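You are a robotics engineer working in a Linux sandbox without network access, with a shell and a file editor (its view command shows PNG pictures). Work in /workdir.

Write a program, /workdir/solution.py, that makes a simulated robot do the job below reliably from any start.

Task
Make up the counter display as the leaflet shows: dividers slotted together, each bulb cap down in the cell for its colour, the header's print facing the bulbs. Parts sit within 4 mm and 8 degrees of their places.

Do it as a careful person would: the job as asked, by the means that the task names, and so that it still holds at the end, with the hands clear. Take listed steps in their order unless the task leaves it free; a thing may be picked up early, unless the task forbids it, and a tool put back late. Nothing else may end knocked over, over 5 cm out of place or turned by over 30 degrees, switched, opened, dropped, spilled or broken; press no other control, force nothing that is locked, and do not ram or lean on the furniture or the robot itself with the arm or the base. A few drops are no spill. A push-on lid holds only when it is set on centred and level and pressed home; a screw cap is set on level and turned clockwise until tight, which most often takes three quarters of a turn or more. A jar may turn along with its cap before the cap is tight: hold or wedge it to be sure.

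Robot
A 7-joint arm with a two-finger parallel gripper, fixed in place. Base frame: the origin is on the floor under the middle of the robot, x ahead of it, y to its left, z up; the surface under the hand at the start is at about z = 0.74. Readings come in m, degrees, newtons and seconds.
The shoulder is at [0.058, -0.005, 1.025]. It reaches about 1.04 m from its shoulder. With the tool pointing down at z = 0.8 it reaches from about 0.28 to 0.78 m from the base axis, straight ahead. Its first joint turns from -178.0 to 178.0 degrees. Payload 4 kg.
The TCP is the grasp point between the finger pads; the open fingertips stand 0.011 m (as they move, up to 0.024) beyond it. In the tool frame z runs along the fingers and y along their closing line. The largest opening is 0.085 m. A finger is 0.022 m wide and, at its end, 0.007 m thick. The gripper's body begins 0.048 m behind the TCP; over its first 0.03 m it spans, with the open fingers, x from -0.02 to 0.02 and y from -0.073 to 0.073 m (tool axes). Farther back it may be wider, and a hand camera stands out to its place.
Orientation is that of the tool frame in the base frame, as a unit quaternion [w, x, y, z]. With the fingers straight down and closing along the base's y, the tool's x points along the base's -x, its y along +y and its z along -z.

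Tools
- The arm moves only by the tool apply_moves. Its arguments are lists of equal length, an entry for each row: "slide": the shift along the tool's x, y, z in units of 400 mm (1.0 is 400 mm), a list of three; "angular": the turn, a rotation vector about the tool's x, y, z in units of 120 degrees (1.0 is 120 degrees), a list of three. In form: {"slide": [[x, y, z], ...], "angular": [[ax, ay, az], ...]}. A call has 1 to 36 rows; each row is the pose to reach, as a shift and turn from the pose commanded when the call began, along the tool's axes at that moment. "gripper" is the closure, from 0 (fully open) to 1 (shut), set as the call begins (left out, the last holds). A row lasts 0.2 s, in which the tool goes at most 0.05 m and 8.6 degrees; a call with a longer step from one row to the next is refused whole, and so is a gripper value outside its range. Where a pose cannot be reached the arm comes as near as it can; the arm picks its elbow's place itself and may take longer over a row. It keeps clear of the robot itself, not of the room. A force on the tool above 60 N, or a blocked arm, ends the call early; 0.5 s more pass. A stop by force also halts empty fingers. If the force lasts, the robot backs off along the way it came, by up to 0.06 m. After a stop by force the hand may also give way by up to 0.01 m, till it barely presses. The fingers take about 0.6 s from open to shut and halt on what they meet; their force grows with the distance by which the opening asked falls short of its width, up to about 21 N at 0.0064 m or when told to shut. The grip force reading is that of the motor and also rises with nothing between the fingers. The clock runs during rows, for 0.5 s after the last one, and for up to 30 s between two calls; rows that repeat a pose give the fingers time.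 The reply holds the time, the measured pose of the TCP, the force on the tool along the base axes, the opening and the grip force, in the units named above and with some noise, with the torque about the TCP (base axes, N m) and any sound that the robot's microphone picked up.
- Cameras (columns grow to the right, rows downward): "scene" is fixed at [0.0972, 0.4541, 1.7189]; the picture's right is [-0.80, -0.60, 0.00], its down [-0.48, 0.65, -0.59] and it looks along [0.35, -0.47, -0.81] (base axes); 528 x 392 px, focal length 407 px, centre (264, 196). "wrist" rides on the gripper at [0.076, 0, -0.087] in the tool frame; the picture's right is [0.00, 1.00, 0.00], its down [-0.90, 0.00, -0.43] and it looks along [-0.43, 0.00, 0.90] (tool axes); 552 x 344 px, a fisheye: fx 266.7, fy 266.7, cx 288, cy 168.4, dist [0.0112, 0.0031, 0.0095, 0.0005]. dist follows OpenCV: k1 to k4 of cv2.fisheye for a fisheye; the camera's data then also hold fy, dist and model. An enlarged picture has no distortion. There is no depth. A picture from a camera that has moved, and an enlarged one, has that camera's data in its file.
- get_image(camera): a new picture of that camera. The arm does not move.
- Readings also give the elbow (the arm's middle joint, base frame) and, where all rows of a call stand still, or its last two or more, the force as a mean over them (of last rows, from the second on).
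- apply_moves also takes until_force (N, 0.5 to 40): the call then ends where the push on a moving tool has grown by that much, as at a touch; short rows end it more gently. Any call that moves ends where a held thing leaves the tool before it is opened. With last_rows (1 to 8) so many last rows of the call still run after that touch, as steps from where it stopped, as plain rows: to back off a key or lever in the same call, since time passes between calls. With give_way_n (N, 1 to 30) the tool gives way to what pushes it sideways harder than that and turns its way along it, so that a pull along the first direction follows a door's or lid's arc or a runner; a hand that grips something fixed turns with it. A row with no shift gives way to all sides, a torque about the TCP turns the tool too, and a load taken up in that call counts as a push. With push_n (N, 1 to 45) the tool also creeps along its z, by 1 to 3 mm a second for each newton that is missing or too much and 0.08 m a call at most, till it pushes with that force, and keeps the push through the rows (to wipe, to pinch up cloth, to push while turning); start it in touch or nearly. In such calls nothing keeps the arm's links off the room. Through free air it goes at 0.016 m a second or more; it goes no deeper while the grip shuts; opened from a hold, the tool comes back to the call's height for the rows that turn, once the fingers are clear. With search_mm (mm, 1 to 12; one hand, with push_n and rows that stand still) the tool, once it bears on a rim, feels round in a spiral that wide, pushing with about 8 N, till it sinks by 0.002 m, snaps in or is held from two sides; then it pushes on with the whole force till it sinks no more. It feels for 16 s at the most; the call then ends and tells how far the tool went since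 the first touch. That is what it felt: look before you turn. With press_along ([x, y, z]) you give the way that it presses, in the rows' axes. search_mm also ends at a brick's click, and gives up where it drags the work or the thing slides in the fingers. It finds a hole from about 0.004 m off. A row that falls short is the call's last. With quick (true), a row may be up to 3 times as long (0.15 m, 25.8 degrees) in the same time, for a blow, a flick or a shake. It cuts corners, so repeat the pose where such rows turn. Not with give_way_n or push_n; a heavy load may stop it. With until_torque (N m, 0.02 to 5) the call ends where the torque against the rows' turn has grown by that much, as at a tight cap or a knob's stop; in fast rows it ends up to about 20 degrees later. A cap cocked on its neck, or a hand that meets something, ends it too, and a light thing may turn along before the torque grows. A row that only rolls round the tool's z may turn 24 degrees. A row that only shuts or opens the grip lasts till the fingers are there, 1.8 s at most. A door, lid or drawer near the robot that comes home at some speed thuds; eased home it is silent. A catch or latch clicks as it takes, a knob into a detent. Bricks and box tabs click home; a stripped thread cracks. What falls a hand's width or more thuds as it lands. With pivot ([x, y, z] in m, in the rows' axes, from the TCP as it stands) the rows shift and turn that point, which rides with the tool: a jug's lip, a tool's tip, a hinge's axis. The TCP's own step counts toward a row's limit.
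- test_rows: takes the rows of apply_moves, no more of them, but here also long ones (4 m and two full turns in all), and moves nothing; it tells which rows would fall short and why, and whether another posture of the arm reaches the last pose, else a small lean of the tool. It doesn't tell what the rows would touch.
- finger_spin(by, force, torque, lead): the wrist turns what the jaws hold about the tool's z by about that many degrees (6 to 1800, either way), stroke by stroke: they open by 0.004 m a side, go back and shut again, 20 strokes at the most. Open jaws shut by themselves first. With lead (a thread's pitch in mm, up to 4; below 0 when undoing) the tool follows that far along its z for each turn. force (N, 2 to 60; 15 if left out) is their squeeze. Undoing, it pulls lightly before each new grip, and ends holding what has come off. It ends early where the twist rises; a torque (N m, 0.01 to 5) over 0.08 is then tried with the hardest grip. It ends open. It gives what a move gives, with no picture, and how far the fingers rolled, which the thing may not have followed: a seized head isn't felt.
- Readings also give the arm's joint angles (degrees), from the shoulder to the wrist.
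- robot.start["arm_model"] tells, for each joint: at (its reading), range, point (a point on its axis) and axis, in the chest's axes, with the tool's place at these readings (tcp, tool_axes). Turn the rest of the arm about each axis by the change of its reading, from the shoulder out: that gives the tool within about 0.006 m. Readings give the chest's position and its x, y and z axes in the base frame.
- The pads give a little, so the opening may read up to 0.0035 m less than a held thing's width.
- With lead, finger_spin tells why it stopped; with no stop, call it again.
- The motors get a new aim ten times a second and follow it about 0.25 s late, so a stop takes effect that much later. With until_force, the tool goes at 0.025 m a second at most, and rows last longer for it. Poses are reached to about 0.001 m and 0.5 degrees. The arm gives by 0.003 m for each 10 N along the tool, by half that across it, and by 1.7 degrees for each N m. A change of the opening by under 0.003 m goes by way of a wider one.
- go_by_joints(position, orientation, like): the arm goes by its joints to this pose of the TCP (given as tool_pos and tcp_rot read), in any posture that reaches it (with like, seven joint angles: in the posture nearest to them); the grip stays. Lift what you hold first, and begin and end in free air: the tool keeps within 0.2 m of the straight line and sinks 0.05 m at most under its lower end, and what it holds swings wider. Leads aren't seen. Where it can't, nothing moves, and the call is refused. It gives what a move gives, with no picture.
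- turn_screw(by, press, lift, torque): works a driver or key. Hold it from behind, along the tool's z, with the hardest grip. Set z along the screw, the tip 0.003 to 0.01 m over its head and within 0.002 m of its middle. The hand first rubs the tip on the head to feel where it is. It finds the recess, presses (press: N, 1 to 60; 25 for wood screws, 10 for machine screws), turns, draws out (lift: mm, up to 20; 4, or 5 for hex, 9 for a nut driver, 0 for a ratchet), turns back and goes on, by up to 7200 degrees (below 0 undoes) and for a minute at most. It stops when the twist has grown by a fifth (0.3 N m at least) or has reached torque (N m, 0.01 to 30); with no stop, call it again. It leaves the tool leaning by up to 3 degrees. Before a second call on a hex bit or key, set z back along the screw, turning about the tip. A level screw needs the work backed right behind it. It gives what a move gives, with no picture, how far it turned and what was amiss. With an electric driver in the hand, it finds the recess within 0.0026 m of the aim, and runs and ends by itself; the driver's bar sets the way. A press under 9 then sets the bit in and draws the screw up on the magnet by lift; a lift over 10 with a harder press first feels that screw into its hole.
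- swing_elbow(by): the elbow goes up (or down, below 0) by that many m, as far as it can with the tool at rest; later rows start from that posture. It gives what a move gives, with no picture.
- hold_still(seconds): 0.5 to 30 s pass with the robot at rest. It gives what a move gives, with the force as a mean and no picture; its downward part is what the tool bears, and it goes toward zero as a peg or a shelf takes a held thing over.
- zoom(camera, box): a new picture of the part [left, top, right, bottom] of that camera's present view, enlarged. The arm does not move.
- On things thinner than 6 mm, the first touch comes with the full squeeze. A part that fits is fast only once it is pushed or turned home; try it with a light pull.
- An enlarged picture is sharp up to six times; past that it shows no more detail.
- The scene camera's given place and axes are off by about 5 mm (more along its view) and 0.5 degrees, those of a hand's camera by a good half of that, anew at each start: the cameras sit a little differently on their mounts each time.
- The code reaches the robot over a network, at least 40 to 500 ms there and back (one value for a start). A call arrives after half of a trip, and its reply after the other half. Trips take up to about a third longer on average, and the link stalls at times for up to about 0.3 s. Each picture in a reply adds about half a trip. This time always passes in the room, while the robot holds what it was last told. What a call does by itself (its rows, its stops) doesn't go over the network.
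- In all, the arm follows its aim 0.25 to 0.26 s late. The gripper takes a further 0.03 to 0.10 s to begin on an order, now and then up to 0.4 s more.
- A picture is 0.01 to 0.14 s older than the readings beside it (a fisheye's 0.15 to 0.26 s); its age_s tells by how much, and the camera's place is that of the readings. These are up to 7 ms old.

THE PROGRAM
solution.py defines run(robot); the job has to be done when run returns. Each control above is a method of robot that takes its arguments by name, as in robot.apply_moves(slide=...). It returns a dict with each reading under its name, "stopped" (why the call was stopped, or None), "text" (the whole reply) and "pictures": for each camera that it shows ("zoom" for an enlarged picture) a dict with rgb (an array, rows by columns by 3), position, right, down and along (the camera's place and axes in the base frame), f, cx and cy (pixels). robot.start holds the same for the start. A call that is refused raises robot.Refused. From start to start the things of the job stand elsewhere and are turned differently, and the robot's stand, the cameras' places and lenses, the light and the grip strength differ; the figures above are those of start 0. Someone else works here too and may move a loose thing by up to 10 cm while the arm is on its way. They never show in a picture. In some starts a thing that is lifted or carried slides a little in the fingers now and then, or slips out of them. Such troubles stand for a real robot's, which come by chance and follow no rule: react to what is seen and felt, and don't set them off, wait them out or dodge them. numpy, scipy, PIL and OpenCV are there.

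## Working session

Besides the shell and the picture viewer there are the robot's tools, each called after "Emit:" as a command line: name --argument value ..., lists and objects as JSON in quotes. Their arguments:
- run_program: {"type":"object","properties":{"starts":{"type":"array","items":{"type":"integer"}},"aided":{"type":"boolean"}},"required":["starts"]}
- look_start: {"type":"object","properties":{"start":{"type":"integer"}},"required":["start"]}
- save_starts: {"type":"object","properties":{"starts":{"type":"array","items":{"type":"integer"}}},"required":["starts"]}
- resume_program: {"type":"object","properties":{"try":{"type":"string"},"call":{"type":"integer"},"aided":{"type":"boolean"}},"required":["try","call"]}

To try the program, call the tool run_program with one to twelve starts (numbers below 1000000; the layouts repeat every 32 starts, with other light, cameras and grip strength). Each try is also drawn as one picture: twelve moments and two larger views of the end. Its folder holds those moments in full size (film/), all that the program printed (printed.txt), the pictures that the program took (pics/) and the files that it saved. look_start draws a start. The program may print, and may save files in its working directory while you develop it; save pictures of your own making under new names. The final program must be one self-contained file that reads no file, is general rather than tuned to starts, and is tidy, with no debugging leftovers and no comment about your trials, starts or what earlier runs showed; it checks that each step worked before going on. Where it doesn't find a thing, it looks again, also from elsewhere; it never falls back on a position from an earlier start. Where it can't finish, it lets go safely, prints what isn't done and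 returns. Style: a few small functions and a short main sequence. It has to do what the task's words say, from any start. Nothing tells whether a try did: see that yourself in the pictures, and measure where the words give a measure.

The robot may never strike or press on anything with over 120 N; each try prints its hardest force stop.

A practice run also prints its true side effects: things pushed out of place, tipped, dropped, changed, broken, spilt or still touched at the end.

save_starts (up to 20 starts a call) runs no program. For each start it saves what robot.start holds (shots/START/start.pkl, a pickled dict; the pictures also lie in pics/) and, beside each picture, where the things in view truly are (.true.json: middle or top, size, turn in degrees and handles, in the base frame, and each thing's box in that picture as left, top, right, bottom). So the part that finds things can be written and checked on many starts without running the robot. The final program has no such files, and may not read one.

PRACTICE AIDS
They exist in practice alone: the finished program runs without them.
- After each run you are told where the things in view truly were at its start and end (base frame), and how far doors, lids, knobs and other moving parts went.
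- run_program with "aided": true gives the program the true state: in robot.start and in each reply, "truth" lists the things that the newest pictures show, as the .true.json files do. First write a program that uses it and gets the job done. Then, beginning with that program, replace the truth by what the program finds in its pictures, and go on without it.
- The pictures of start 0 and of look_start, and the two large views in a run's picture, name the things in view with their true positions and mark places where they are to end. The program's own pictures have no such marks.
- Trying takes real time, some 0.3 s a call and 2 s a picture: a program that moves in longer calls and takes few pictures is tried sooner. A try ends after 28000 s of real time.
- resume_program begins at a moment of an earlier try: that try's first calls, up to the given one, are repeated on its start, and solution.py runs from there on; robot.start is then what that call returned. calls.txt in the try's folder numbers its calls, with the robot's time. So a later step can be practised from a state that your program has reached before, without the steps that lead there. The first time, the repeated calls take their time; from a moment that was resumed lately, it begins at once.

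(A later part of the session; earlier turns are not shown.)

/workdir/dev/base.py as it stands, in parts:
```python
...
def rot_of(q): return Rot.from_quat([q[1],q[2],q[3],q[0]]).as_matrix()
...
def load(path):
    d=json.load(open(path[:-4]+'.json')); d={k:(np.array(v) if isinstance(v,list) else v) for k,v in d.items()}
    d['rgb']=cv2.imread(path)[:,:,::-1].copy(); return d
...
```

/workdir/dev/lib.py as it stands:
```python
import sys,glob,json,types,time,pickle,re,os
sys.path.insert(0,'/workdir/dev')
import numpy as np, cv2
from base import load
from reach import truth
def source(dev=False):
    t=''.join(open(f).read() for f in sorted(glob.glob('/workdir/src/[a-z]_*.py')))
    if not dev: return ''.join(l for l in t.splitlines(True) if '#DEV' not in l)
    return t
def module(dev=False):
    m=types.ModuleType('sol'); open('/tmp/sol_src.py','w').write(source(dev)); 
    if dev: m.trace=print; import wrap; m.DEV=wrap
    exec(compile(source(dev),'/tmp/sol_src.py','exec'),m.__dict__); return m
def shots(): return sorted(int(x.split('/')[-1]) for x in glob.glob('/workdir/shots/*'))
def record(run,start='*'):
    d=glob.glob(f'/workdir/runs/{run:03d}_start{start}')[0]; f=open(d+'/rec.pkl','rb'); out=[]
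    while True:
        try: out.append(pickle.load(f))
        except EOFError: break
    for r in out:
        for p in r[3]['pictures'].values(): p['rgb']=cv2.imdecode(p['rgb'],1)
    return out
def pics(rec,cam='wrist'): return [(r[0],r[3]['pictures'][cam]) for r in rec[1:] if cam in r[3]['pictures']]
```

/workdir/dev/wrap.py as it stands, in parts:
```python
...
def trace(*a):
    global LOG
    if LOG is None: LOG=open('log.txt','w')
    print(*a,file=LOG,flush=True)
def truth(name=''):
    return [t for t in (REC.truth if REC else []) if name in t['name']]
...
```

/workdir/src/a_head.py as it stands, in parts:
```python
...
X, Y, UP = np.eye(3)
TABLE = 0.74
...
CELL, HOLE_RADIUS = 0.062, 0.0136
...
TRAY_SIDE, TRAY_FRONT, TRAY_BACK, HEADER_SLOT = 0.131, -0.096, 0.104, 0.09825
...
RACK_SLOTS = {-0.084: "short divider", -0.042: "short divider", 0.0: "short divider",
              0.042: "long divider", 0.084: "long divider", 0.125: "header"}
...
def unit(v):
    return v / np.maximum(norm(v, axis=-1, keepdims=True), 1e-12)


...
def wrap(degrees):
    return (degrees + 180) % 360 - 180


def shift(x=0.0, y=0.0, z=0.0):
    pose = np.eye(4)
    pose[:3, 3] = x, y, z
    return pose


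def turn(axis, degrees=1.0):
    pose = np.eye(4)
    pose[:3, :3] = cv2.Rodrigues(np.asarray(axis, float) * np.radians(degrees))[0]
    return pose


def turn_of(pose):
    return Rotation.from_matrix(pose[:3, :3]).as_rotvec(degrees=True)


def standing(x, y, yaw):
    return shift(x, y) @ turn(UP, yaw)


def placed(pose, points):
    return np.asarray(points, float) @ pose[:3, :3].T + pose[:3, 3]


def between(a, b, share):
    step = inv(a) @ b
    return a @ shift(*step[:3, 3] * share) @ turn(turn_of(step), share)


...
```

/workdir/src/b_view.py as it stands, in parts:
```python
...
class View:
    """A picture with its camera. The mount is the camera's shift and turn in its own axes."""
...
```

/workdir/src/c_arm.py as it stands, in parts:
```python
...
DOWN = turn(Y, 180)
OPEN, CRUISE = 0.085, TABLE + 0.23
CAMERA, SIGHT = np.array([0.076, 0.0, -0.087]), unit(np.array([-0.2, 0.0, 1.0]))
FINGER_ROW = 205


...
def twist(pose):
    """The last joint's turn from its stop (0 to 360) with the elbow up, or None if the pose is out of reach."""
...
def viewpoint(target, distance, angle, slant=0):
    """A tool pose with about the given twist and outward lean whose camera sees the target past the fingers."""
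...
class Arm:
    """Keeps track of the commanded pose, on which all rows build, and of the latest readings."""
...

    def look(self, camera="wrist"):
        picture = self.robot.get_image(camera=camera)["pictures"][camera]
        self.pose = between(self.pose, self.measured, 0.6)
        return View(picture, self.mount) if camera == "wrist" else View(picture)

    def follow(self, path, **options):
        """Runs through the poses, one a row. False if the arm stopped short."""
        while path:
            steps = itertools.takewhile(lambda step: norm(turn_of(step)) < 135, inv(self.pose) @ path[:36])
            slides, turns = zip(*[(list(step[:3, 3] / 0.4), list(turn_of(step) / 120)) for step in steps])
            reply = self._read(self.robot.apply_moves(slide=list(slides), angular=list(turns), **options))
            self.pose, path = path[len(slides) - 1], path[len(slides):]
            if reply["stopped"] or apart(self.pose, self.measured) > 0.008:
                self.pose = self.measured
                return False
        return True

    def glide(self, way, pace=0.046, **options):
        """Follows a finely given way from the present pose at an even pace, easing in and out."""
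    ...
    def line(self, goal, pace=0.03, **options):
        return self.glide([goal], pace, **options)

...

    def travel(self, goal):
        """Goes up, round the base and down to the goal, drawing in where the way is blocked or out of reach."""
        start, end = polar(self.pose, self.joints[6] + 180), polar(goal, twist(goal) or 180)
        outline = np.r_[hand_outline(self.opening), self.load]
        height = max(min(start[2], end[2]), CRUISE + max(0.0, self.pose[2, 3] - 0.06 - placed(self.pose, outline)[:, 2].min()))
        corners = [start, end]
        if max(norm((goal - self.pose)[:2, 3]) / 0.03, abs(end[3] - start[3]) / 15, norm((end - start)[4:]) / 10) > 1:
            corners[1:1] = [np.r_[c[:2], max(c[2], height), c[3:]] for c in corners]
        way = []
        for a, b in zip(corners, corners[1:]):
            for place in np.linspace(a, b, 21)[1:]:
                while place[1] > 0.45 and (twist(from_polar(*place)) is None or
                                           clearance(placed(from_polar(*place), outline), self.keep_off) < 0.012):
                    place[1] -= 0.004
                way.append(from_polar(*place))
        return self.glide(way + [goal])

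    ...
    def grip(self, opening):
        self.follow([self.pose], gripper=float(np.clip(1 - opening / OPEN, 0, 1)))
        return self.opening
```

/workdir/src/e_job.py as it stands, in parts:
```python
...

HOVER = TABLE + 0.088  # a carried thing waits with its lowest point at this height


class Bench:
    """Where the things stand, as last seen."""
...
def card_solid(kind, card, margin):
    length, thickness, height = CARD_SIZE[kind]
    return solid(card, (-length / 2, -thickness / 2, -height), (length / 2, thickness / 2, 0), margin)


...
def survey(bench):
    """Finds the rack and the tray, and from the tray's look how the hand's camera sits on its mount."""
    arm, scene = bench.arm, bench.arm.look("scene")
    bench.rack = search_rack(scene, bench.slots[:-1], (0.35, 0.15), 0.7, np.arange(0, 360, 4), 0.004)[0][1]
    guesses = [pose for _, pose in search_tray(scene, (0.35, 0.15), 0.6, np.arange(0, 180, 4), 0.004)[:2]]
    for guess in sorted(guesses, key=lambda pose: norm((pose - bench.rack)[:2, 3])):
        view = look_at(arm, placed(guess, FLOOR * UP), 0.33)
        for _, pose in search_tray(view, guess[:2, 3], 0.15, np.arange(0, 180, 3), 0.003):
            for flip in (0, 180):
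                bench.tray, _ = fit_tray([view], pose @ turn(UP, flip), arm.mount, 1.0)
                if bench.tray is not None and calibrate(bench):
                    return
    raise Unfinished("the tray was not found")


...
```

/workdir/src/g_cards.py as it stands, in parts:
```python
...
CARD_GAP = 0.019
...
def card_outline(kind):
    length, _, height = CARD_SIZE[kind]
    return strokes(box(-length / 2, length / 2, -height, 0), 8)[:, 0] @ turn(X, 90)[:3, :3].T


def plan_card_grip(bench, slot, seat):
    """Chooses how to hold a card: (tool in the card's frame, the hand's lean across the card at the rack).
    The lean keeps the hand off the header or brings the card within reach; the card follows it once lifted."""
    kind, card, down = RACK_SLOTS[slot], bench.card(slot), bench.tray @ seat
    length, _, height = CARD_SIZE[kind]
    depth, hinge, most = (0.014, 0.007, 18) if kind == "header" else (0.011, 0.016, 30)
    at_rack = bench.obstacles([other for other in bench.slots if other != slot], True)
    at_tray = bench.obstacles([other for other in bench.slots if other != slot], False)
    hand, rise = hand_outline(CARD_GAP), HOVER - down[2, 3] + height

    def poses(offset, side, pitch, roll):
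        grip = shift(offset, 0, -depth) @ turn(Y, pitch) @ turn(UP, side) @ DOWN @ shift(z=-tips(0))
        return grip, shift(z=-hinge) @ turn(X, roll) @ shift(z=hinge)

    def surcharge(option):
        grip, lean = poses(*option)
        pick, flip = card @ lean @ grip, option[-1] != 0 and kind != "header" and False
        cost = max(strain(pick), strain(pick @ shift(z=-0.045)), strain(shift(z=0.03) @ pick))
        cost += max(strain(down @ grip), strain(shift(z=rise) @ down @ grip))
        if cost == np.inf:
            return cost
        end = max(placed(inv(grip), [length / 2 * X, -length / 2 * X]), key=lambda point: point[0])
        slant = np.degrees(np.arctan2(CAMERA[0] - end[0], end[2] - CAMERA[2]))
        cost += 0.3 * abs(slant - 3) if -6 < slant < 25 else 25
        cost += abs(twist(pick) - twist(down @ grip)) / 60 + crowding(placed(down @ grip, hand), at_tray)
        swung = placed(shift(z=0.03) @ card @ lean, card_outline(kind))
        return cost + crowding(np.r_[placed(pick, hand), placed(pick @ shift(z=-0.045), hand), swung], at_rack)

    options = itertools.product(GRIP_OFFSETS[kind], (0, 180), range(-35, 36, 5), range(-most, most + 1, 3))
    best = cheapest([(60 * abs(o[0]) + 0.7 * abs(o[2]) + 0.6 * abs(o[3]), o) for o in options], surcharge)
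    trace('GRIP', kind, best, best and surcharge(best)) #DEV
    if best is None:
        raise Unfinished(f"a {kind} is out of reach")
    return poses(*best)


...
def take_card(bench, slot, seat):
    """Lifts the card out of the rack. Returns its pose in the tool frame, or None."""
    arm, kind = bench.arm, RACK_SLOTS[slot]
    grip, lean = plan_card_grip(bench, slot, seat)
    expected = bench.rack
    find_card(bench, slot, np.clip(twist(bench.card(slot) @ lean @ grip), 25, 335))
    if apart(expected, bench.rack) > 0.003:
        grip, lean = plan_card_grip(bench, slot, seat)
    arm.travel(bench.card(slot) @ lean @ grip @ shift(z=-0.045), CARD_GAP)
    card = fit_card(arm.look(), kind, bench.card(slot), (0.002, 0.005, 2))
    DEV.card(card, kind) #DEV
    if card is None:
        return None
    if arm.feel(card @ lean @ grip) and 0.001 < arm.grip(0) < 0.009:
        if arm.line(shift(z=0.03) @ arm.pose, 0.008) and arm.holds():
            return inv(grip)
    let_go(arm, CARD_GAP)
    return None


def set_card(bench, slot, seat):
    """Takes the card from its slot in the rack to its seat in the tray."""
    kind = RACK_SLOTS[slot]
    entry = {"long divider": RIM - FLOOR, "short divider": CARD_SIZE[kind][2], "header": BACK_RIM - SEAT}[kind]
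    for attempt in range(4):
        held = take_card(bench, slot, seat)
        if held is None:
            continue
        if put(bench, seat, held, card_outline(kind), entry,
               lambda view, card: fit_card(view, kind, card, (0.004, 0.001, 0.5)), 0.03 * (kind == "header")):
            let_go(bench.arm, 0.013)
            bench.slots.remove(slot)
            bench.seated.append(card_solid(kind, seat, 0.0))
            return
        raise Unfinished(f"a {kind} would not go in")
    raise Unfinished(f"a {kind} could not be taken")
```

```bash
cd /workdir; cat > dev/t_a.py <<'E'
from lib import *
from base import rot_of
P=[];A=[]
for s in shots():
    d=pickle.load(open(f'/workdir/shots/{s}/start.pkl','rb')); w=d['pictures']['wrist']; R=rot_of(d['tcp_rot'])
    P.append((w['position']-np.array(d['tool_pos']))@R); A.append(np.array([w[k] for k in('right','down','along')])@R)
print(np.mean(P,0)*1000,np.std(P,0)*1000,np.degrees(np.arcsin(np.mean(A,0)[2,0])),np.std(A,0)[2],w['position'].tolist(),w['right'].tolist())
E
python dev/t_a.py
python - <<'E'
p='src/c_arm.py'; t=open(p).read()
t=t.replace("CAMERA, SIGHT = np.array([0.076, 0.0, -0.087]), unit(np.array([-0.2, 0.0, 1.0]))","CAMERA, CAMERA_LEAN, SIGHT = np.array([0.0762, 0.0, -0.0865]), 25.5, unit(np.array([-0.2, 0.0, 1.0]))")
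t=t.replace("OPEN, CRUISE = 0.085, TABLE + 0.23\n","OPEN, CRUISE = 0.085, TABLE + 0.23\nHOVER = TABLE + 0.088  # a carried thing waits with its lowest point at this height\n")
a=t.index('    def look(self'); b=t.index('    def follow(')
t=t[:a]+'''    def look(self):
        """A picture from the hand, with the tool's pose at that moment."""
        view = View(self.robot.get_image(camera="wrist")["pictures"]["wrist"], self.mount)
        camera = shift(*view.picture["position"])
        camera[:3, :3] = np.transpose([view.picture[key] for key in ("right", "down", "along")])
        view.tool = camera @ inv(shift(*CAMERA) @ turn(Y, -CAMERA_LEAN) @ turn(UP, 90))
        self.pose = between(self.pose, view.tool, 0.6)
        return view

    def holds(self):
        return self.opening > 0.0012

'''+t[b:]
t=t.replace("def travel(self, goal):","def travel(self, goal, opening=None):")
t=t.replace("        height = max(min(start[2], end[2]), CRUISE + max(0.0, self.pose[2, 3] - 0.06 - placed(self.pose, outline)[:, 2].min()))\n","        height = max(min(start[2], end[2]), CRUISE, HOVER + 0.02 + outline[:, 2].max())\n")
t=t.replace("        return self.glide(way + [goal])","        return self.glide(way + [goal], **({} if opening is None else {\"gripper\": 1 - opening / OPEN}))")
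t=t.replace("gripper=float(np.clip(1 - opening / OPEN, 0, 1))","gripper=1 - opening / OPEN")
t=t.replace("FINGER_ROW = 205\n","FINGER_ROW = 205  # the hand's pictures are free of the fingers above this row\n")
open(p,'w').write(t)
p='src/e_job.py'; t=open(p).read()
t=t.replace("HOVER = TABLE + 0.088  # a carried thing waits with its lowest point at this height\n\n\n","")
t=t.replace('bench.arm.look("scene")','View(bench.arm.robot.start["pictures"]["scene"])')
open(p,'w').write(t)
p='src/g_cards.py'; t=open(p).read()
t=t.replace("kind, card, down = RACK_SLOTS[slot], bench.card(slot), bench.tray @ seat","kind, card = RACK_SLOTS[slot], bench.card(slot)")
t=t.replace("HOVER - down[2, 3] + height","HOVER - seat[2, 3] + height")
t=t.replace("def poses(offset, side, pitch, roll):","def poses(offset, side, pitch, roll, flip):")
t=t.replace("turn(X, roll) @ shift(z=hinge)\n","turn(X, roll) @ shift(z=hinge), seat @ turn(UP, flip)\n")
t=t.replace('''        grip, lean = poses(*option)
        pick, flip = card @ lean @ grip, option[-1] != 0 and kind != "header" and False
''','''        grip, lean, place = poses(*option)
        pick, down = card @ lean @ grip, bench.tray @ place
''')
t=t.replace("range(-most, most + 1, 3))","range(-most, most + 1, 3),\n                                (0,) if kind == \"header\" else (0, 180))")
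t=t.replace("grip, lean = plan_card_grip(bench, slot, seat)","grip, lean, place = plan_card_grip(bench, slot, seat)")
t=t.replace("return inv(grip)\n","return inv(grip), place\n")
t=t.replace('''        held = take_card(bench, slot, seat)
        if held is None:
            continue
        if put(bench, seat, held,''','''        taken = take_card(bench, slot, seat)
        if taken is None:
            continue
        held, place = taken
        if put(bench, place, held,''')
open(p,'w').write(t)
E
cat >> dev/wrap.py <<'E'
def near(name,p):
    T=truth(name)
    return min(T,key=lambda t:np.linalg.norm(np.array(t['centre'])-p)) if T else None
def card(c,kind):
    if c is None: return
    h=0.075 if kind=='header' else 0.013; m=c[:3,3]-c[:3,2]*h; t=near(kind,m)
    if t: trace('   TRUE card err mm',np.round((np.array(t['centre'])-m)@c[:3,:3]*1000,1),'yaw',round((t['yaw']-np.degrees(np.arctan2(c[1,0],c[0,0]))+90)%180-90,1),'tilt',t['tilt'])
def bulb(c,seen,found):
    t=near('bulb',c-[0,0,0.014])
    if t: g=np.array(t['centre'])+[0,0,0.014]; trace('   TRUE bulb err mm fit',np.round((g-c)*1000,1),'high',np.round((g-seen)*1000,1),'found',round(found,2),'tilt',t['tilt'])
def held(tool,h,seen):
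    c=tool@h; t=near('',c[:3,3]-[0,0,0.014] if h[2,3]>-1 else 0)
    for name,dz in (('divider',0.013),('header',0.075),('bulb',0.014)):
        m=c[:3,3]-c[:3,2]*dz; t=near(name,m)
        if t and np.linalg.norm(np.array(t['centre'])-m)<0.02:
            trace('   TRUE held',name,'moved in hand mm (tool axes)',np.round((np.array(t['centre'])-m)@tool[:3,:3]*1000,1),'left after look',None if seen is None else np.round((np.array(t['centre'])-seen[:3,3]+seen[:3,2]*dz)@tool[:3,:3]*1000,1),'tilt',t['tilt'])
E
cat > dev/mock.py <<'E'
"""Plans offline on true layouts: reach, grips and travel paths, with a kinematic stand-in for the robot."""
from lib import *
from scipy.spatial.transform import Rotation as Rot
S=module(True); globals().update({k:v for k,v in vars(S).items() if not k.startswith('__') and k!='truth'})
class Fake:
    def __init__(s,start):
        s.start=start; s.P=shift(*start['tool_pos']); s.P[:3,:3]=Rot.from_quat(np.roll(start['tcp_rot'],-1)).as_matrix(); s.w=0.085; s.j=start['joint angles'][6]+180; s.bad=[]; s.rows=0
    def apply_moves(s,slide,angular,gripper=None,**kw):
        assert len(slide)<=36; last=np.eye(4)
        if gripper is not None: assert 0<=gripper<=1; s.w=0.085*(1-gripper)
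        for a,b in zip(slide,angular):
            T=shift(*np.array(a)*.4)@turn(b,120); d=inv(last)@T; last=T; s.rows+=1
            assert norm(d[:3,3])<=0.05 and norm(turn_of(d))<=8.6,(norm(d[:3,3]),norm(turn_of(d)))
            tw=twist(s.P@T)
            if tw is None: s.bad.append('reach')
            else:
                s.j+=wrap(tw-s.j)
                if not -12<s.j<372: s.bad.append('twist%d'%s.j)
        s.P=s.P@last
        return dict(tool_pos=s.P[:3,3],tcp_rot=np.roll(Rot.from_matrix(s.P[:3,:3]).as_quat(),1),gripper_width=s.w,stopped=None,**{'joint angles':[0]*6+[s.j-180]})
def bench_of(s):
    T=truth(s); f=Fake(pickle.load(open(f'/workdir/shots/{s}/start.pkl','rb'))); b=Bench(Arm(f))
    t=[t for t in T if 'tray' in t['name']][0]; h=[t for t in T if 'header' in t['name']][0]
    b.tray=standing(*t['centre'][:2],t['yaw'])@shift(0,-0.0039); b.rack=standing(*h['centre'][:2],h['yaw'])@shift(0,-0.125)
    b.loose=[(t['name'].split()[0],np.array(t['centre'])+[0,0,0.014]) for t in T if 'bulb' in t['name'] and t['tilt']<20]
    return f,b
if __name__=='__main__':
  for s in map(int,sys.argv[1:]):
    f,b=bench_of(s); L=[]; S.trace=lambda *a:L.append(a); t0=time.time(); top=0.788
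    for slot,seat in ((0.042,shift(0,.031,top)),(0.084,shift(0,-.031,top)),(0.0,shift(-CELL,0,top)@turn(UP,90)),(-.042,shift(0,0,top)@turn(UP,90)),(-.084,shift(CELL,0,top)@turn(UP,90)),(0.125,shift(0,HEADER_SLOT,0.894))):
        try: grip,lean,place=plan_card_grip(b,slot,seat)
        except Unfinished as e: print('  ',e); b.slots.remove(slot); continue
        pick=b.card(slot)@lean@grip; a=b.arm; a.load=np.zeros((0,3))
        a.travel(viewpoint(b.card(slot)[:3,3],0.27,np.clip(twist(pick),25,335))); a.travel(pick@shift(z=-.045),CARD_GAP); a.line(pick); a.line(shift(z=.03)@pick); a.load=placed(inv(grip),card_outline(RACK_SLOTS[slot])); a.travel(shift(z=0.07)@b.tray@place@grip)
        b.slots.remove(slot); b.seated.append(card_solid(RACK_SLOTS[slot],seat,0))
    print(s,' | '.join('none' if l[2] is None else '%d,%d,p%d,r%d:%d'%(l[2][0]*1000,l[2][1],l[2][2],l[2][3],l[3]) for l in L if l[0]=='GRIP'),sorted(set(f.bad))[:3],f.rows,'%.0fs'%(time.time()-t0))
E
python dev/mock.py $(seq 0 31)
```

```text
[ 76.3586  -0.0889 -86.4281] [0.4112 0.3911 0.2334] -25.504023422092484 [0.0008 0.001  0.0004] [0.4107, -0.2402, 1.081] [-0.0003, 1.0, 0.0004]
Still running in the background as job /tmp/bash_jobs.1000/ea3395c0d889 (pid 2469).
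```

```bash
cd /workdir; kill -- -$(cat /tmp/bash_jobs.1000/ea3395c0d889/pid); cat /tmp/bash_jobs.1000/ea3395c0d889/stdout /tmp/bash_jobs.1000/ea3395c0d889/stderr | tail; cat > dev/t_a.py <<'E'
from lib import *
from base import rot_of
for run,s in [(10,1)]+[(11,s) for s in (2,3,5,14,24)]:
    R=record(run,s); d=R[0][3]; w=d['pictures']['wrist']; out=[((w['position']-np.array(d['tool_pos']))@rot_of(d['tcp_rot'])*1000).round(1)]
    P=[]
    for i,r in enumerate(R):
        if r[1]=='get_image':
            m,w=R[i-1][3],r[3]['pictures']['wrist']; P.append((w['position']-np.array(m['tool_pos']))@rot_of(m['tcp_rot'])*1000)
    print(s,out,np.mean(P,0).round(1),np.std(P,0).round(1))
print(R[0][3]['text'][:400])
E
python dev/t_a.py; grep -h "still" runs/008_start0/printed.txt | head; timeout 100 python -u -m cProfile -s cumtime dev/mock.py 0 1 | head -30 | cut -c1-200
```

```text
[ 76.3586  -0.0889 -86.4281] [0.4112 0.3911 0.2334] -25.504023422092484 [0.0008 0.001  0.0004] [0.4107, -0.2402, 1.081] [-0.0003, 1.0, 0.0004]
1 [array([ 76.6,   0.4, -86.6])] [ 76.2   0.1 -86.4] [0.3 0.2 0.3]
2 [array([ 75.8,  -0.1, -86.3])] [ 76.4  -0.  -86.6] [0.5 0.4 0.2]
3 [array([ 76.7,   0.4, -86.5])] [ 76.2   0.1 -86.5] [0.4 0.4 0.2]
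5 [array([ 76.8,   0.1, -86.3])] [ 76.2   0.1 -86.5] [0.4 0.3 0.2]
14 [array([ 76.7,  -0.1, -86.4])] [ 76.2   0.2 -86.6] [0.4 0.3 0.2]
24 [array([ 76.1,   0.4, -86.6])] [ 76.4  -0.2 -86.5] [0.5 0.5 0.2]
clock: 0.0
tool_pos: [-0.0035, 0.4597, 1.0077]
tcp_rot: [0.0, 0.0, 1.0, 0.0]
force: [0.2, 0.5, -0.4]
torque: [-0.01, 0.0, -0.01]
gripper_width: 0.0853
grip_force: 0.1
joint angles: [95.0, 23.1, -4.0, 84.5, 1.6, 72.4, 80.9]
elbow: [0.0507, 0.1641, 1.4117]
chest position: [-0.0, -0.0001, 1.0248]
chest axes: [[1.0, 0.0004, 0.0], [-0.0004, 1.0, 0.0], [0.0, 0.0, 1.0]]
still t 4.6 e [-0.4  0.5 -0.4] [ 0.08 -0.08 -0.16] [2.9, 26.5, 4.8, 80.5, -2.3, 73.0, -88.1] 
still t 7.5 e [-0.4  0.5 -0.5] [ 0.08 -0.08 -0.16] [2.9, 26.6, 4.8, 80.5, -2.3, 73.0, -88.1] 
0 -52,0,p0,r0:1 | -52,0,p0,r21:1 | -14,0,p0,r0:2 | -14,0,p0,r0:2 | -14,0,p0,r0:1 | 47,180,p0,r0:0 [] 326 37s
1 51,180,p0,r3:0 | 51,180,p0,r21:1 | 14,180,p0,r0:2 | -14,0,p0,r0:2 | -14,0,p0,r0:2 | 47,180,p10,r18:0 [] 308 13s
         10358181 function calls (10341867 primitive calls) in 51.222 seconds

   Ordered by: cumulative time

   ncalls  tottime  percall  cumtime  percall filename:lineno(function)
    514/1    0.008    0.000   51.223   51.223 {built-in method builtins.exec}
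        1    0.004    0.004   51.223   51.223 mock.py:1(<module>)
       12    0.232    0.019   47.133    3.928 sol_src.py:722(plan_card_grip)
       12    0.060    0.005   46.632    3.886 sol_src.py:115(cheapest)
    11844    0.739    0.000   46.606    0.004 sol_src.py:736(surcharge)
     8260    0.040    0.000   34.361    0.004 sol_src.py:584(crowding)
    10400    6.168    0.001   34.322    0.003 sol_src.py:107(clearance)
   552545   15.696    0.000   15.696    0.000 {method 'reduce' of 'numpy.ufunc' objects}
   130968    0.191    0.000   10.216    0.000 {method 'max' of 'numpy.ndarray' objects}
   130968    0.100    0.000   10.026    0.000 _methods.py:41(_amax)
   348644    3.448    0.000    9.541    0.000 _linalg.py:2623(norm)
    71074    2.058    0.000    6.147    0.000 sol_src.py:287(twist)
   153734    5.759    0.000    5.870    0.000 sol_src.py:73(placed)
   138684    2.650    0.000    5.256    0.000 _linalg.py:557(inv)
    59220    0.174    0.000    5.091    0.000 sol_src.py:299(strain)
       36    0.069    0.002    2.954    0.082 sol_src.py:385(travel)
   140029    0.959    0.000    2.896    0.000 sol_src.py:41(unit)
    11856    0.458    0.000    2.739    0.000 sol_src.py:732(poses)
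    74553    0.921    0.000    2.639    0.000 sol_src.py:59(turn)
       71    0.005    0.000    2.114    0.030 __init__.py:1(<module>)
       60    0.039    0.001    1.679    0.028 sol_src.py:367(glide)
   179999    0.938    0.000    1.283    0.000 _twodim_base_impl.py:176(eye)
    74553    1.211    0.000    1.211    0.000 {Rodrigues}
```

```bash
cd /workdir; ls; ls src dev runs; wc -l src/*.py; cat src/a_head.py src/b_view.py
```

```text
build.py
dev
mont.py
pics
runs
shots
solution.py
src
start0
v
dev:
__pycache__
base.py
cal1.py
col.py
div1.py
lib.py
mock.py
reach.py
t_a.py
t_leaf.py
t_scene.py
wrap.py
x_survey.py

runs:
003_start0
004_start0
006_start0
007_start0
008_start0
010_start1
011_start14
011_start2
011_start24
011_start3
011_start5

src:
a_head.py
b_view.py
c_arm.py
d_find.py
e_job.py
f_put.py
g_cards.py
h_bulbs.py
z_main.py
  124 src/a_head.py
  130 src/b_view.py
  158 src/c_arm.py
  120 src/d_find.py
  134 src/e_job.py
   41 src/f_put.py
  106 src/g_cards.py
   86 src/h_bulbs.py
   24 src/z_main.py
  923 total
"""Makes up the counter display: the dividers, the bulbs by the leaflet's plan, then the header card."""
import itertools

import cv2
import numpy as np
from numpy.linalg import inv, norm
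from scipy.optimize import least_squares
from scipy.spatial.transform import Rotation

X, Y, UP = np.eye(3)
TABLE = 0.74

# The tray's frame lies under the middle of its cells: x along the rows, y toward the header's slot.
CELL, HOLE_RADIUS = 0.062, 0.0136
SEAT, FLOOR, RIM, BACK_RIM = TABLE + 0.004, TABLE + 0.022, TABLE + 0.040, TABLE + 0.058
TRAY_SIDE, TRAY_FRONT, TRAY_BACK, HEADER_SLOT = 0.131, -0.096, 0.104, 0.09825
CELLS = [np.array([(column - 1.5) * CELL, (1 - row) * CELL, 0.0]) for row in range(3) for column in range(4)]

# A card's frame lies in the middle of its top edge, x along it. Sizes are length, thickness, height.
CARD_SIZE = {"long divider": (0.254, 0.0027, 0.026), "short divider": (0.184, 0.0027, 0.026),
             "header": (0.244, 0.0025, 0.150)}
RACK_FOOT, CHAMFER = TABLE + 0.008, 0.002
RACK_SLOTS = {-0.084: "short divider", -0.042: "short divider", 0.0: "short divider",
              0.042: "long divider", 0.084: "long divider", 0.125: "header"}

# A bulb's frame lies in the middle of its globe, z away from the cap.
GLOBE, STEM, CAP_RADIUS = 0.0225, 0.050, 0.013
HUES = {"red": (4, 16), "yellow": (54, 13), "green": (112, 26), "blue": (216, 16)}
CONTRASTS = {"red": (1, -1, 0), "yellow": (1, 0, -1), "green": (0, 1, -1.45), "blue": (0, -1, 1)}

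# The leaflet's frame lies under the middle of its plan "from above", x to the reader's right.
PLAN_PITCH, PLAN_HEIGHT, LEAFLET_LEAN = 0.0211, TABLE + 0.0435, 30


class Unfinished(Exception):
    """A step could not be done."""


# ---------------------------------------------------------------- geometry

def unit(v):
    return v / np.maximum(norm(v, axis=-1, keepdims=True), 1e-12)


def bearing(v):
    return np.degrees(np.arctan2(v[1], v[0]))


def wrap(degrees):
    return (degrees + 180) % 360 - 180


def shift(x=0.0, y=0.0, z=0.0):
    pose = np.eye(4)
    pose[:3, 3] = x, y, z
    return pose


def turn(axis, degrees=1.0):
    pose = np.eye(4)
    pose[:3, :3] = cv2.Rodrigues(np.asarray(axis, float) * np.radians(degrees))[0]
    return pose


def turn_of(pose):
    return Rotation.from_matrix(pose[:3, :3]).as_rotvec(degrees=True)


def standing(x, y, yaw):
    return shift(x, y) @ turn(UP, yaw)


def placed(pose, points):
    return np.asarray(points, float) @ pose[:3, :3].T + pose[:3, 3]


def between(a, b, share):
    step = inv(a) @ b
    return a @ shift(*step[:3, 3] * share) @ turn(turn_of(step), share)


def apart(a, b):
    """How far two poses differ, in m, with a degree counted as a millimetre."""
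    return max(norm(a[:3, 3] - b[:3, 3]), norm(turn_of(inv(a) @ b)) / 1000)


def box(x0, x1, y0, y1, z=0.0):
    return np.array([[x0, y0, z], [x1, y0, z], [x1, y1, z], [x0, y1, z]])


def ring(radius, count):
    angles = np.arange(count) * 2 * np.pi / count
    return radius * np.c_[np.cos(angles), np.sin(angles), np.zeros(count)]


def strokes(corners, count):
    """Short strokes (pairs of points) spread along each side of a polygon."""
    shares = (np.arange(count)[:, None, None] + np.array([[0.5], [0.6]])) / count
    return np.concatenate([a + shares * (b - a) for a, b in zip(corners, np.roll(corners, -1, 0))])


def solid(pose, low, high, rounding=0.0):
    """An obstacle: a box between two corners in the given frame, grown by the rounding."""
    return pose @ shift(*np.add(low, high) / 2), np.subtract(high, low) / 2, rounding


def clearance(points, solids):
    least = np.inf
    for pose, half, rounding in solids:
        beyond = np.abs(placed(inv(pose), points)) - half
        least = min(least, (norm(np.maximum(beyond, 0), axis=1) + np.minimum(beyond.max(1), 0)).min() - rounding)
    return least


def cheapest(options, surcharge):
    """The (cost, option) pair's option that costs least with its surcharge, or None."""
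    chosen, least = None, np.inf
    for cost, option in sorted(options, key=lambda pair: pair[0]):
        if cost >= least:
            break
        total = cost + surcharge(option)
        if total < least:
            chosen, least = option, total
    return chosen


# ---------------------------------------------------------------- pictures

def sample(image, pixels):
    return cv2.remap(image, pixels.astype(np.float32), None, cv2.INTER_LINEAR, borderMode=cv2.BORDER_REPLICATE)


class View:
    """A picture with its camera. The mount is the camera's shift and turn in its own axes."""

    def __init__(self, picture, mount=np.zeros(6)):
        self.picture = picture
        self.rgb = cv2.GaussianBlur(picture["rgb"].astype(np.float32) / 255, (0, 0), 0.7)
        self.hsv = cv2.split(cv2.cvtColor(self.rgb, cv2.COLOR_RGB2HSV))
        self.centre = np.array([picture["cx"], picture["cy"]]) - 0.5
        self.remount(mount)

    def remount(self, mount):
        axes = np.array([self.picture[key] for key in ("right", "down", "along")], float)
        self.origin = self.picture["position"] + mount[:3] @ axes
        self.axes = turn(mount[3:])[:3, :3] @ axes
        return self

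    def _bend(self, angle):
        return 1 + sum(k * angle ** (2 * i + 2) for i, k in enumerate(self.picture["dist"]))

    def pixels(self, points):
        local = (points - self.origin) @ self.axes.T
        if self.picture.get("model") == "fisheye":
            angle = np.arctan2(np.hypot(local[..., :1], local[..., 1:2]), local[..., 2:])
            flat = unit(local[..., :2]) * angle * self._bend(angle)
        else:
            flat = local[..., :2] / np.maximum(local[..., 2:], 1e-3)
        return flat * self.picture["f"] + self.centre

    def rays(self, pixels):
        flat = (np.asarray(pixels, float) - self.centre) / self.picture["f"]
        if self.picture.get("model") != "fisheye":
            return unit(np.concatenate([flat, np.ones_like(flat[..., :1])], -1)) @ self.axes
        bent = angle = norm(flat, axis=-1, keepdims=True)
        for _ in range(6):
            angle = bent / self._bend(angle)
        return np.concatenate([unit(flat) * np.sin(angle), np.cos(angle)], -1) @ self.axes

    def at_height(self, pixels, z):
        rays = self.rays(pixels)
        return self.origin + rays * (z - self.origin[2]) / np.minimum(rays[..., 2:], -1e-3)

    def shows(self, pixels, margin=2):
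        return ((pixels >= margin) & (pixels < np.array(self.rgb.shape[1::-1]) - margin)).all(-1)

    def from_above(self, image, centre, half, z, step):
        """The image as a square map of the plane at height z, with the place of each map pixel."""
        ticks = np.arange(-round(half / step), round(half / step) + 1) * step
        x, y = np.meshgrid(centre[0] + ticks, centre[1] + ticks)
        places = np.dstack([x, y, np.full_like(x, z)])
        pixels = self.pixels(places)
        return sample(image, pixels) * self.shows(pixels, 0), places

    def tinted(self, hue, width, saturation=0.25, value=0.2):
        h, s, v = self.hsv
        return ((np.abs(wrap(h - hue)) < width) & (s > saturation) & (v > value)).astype(np.float32)

    def pale(self):
        grey = self.rgb.min(2)
        return np.minimum(grey / np.percentile(grey, 99), 1.0).astype(np.float32)

    def uncovered(self):
        """One where nothing of a bulb, a divider or the hand is near, else not a number."""
        covered = sum(self.tinted(*hue, 0.4, 0.45) for hue in HUES.values()) + self.tinted(35, 13, 0.35)
        covered[FINGER_ROW - 10:] += self.hsv[2][FINGER_ROW - 10:] < 0.25
        return np.where(cv2.dilate(covered, np.ones((3, 3))) > 0, np.nan, 1).astype(np.float32)

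    def tan(self):
        return np.clip(6 * (self.rgb[..., 0] - self.rgb[..., 2]), 0, 1) * self.tinted(35, 13, 0.15)


def search(view, layers, centre, half, yaws, step):
    """Lays a pattern over the view near the centre. A layer is (image, height, extent, bright shapes,
    dark shapes). Returns the best fitting separate poses as (contrast, pose), the best first."""
    size = round(0.19 / step)
    maps = [view.from_above(image, centre, half + size * step, z, step) for image, z, *_ in layers]
    scores = []
    for yaw in yaws:
        score = 0
        for (plan, _), (_, _, extent, bright, dark) in zip(maps, layers):
            pattern = np.zeros((2 * size + 1, 2 * size + 1), np.float32)
            for sign, shape in [(-1, extent)] + [(1, s) for s in bright] + [(-1, s) for s in dark]:
                corners = placed(turn(UP, yaw), shape)[:, :2] / step + size
                cv2.fillPoly(pattern, [np.round(corners * 16).astype(np.int32)], sign, shift=4)
            pattern = (pattern > 0) / (pattern > 0).sum() - (pattern < 0) / (pattern < 0).sum()
            score = score + cv2.matchTemplate(plan, pattern.astype(np.float32), cv2.TM_CCORR) / len(layers)
        scores.append(score)
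    best, which = np.max(scores, 0), np.argmax(scores, 0)
    places = maps[0][1][size:-size, size:-size]
    found = []
    while len(found) < 3 and best.max() > 0:
        at = np.unravel_index(best.argmax(), best.shape)
        found.append((best[at], standing(*places[at][:2], yaws[which[at]])))
        best[norm(places - places[at], axis=-1) < 0.15] = 0
    return found


def find_edges(image, marks, reach):
    """For strokes in pixels, the nearby edges that are bright on their left: places, normals, whether found."""
    normals = unit(marks[:, 1] - marks[:, 0])[:, ::-1] * [1, -1]
    offsets = np.arange(-reach - 1, reach + 1.01, 0.25)
    profiles = sample(image, marks[:, None, 0] + offsets[:, None] * normals[:, None])
    slopes, offsets = np.nan_to_num(profiles[:, 8:] - profiles[:, :-8]), offsets[4:-4]
    steepest, peaks = slopes.max(1, keepdims=True), offsets[slopes.argmax(1)]
    weights = np.maximum(slopes - 0.6 * steepest, 1e-9) * (np.abs(offsets - peaks[:, None]) < 1.6)
    places = marks[:, 0] + normals * (weights @ offsets / weights.sum(1))[:, None]
    inside = ((places > 1.5) & (places < np.array(image.shape[::-1]) - 2.5)).all(1)
    return places, normals, inside & (steepest[:, 0] > 0.04) & (np.abs(peaks) < reach)


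def fit(images, model, spread, reaches=(6, 3, 2)):
    """Fits an outline to the images' edges. model(x) gives its strokes in each image; x starts at zero and
    is expected within the spread. Returns x and, for each stroke, whether it lies on an edge."""
    x = np.zeros(len(spread))
    for reach in reaches:
        edges = [find_edges(image, marks, reach) for image, marks in zip(images, model(x * spread))]
        places, normals, found = (np.concatenate(part) for part in zip(*edges))

        def misses(x):
            return ((np.concatenate(model(x * spread))[:, 0] - places) * normals).sum(1) * found

        x = least_squares(lambda x: np.r_[misses(x), 0.3 * x], x, loss="cauchy", f_scale=reach / 4, max_nfev=12).x
    return x * spread, found & (np.abs(misses(x)) < 1.0)
```

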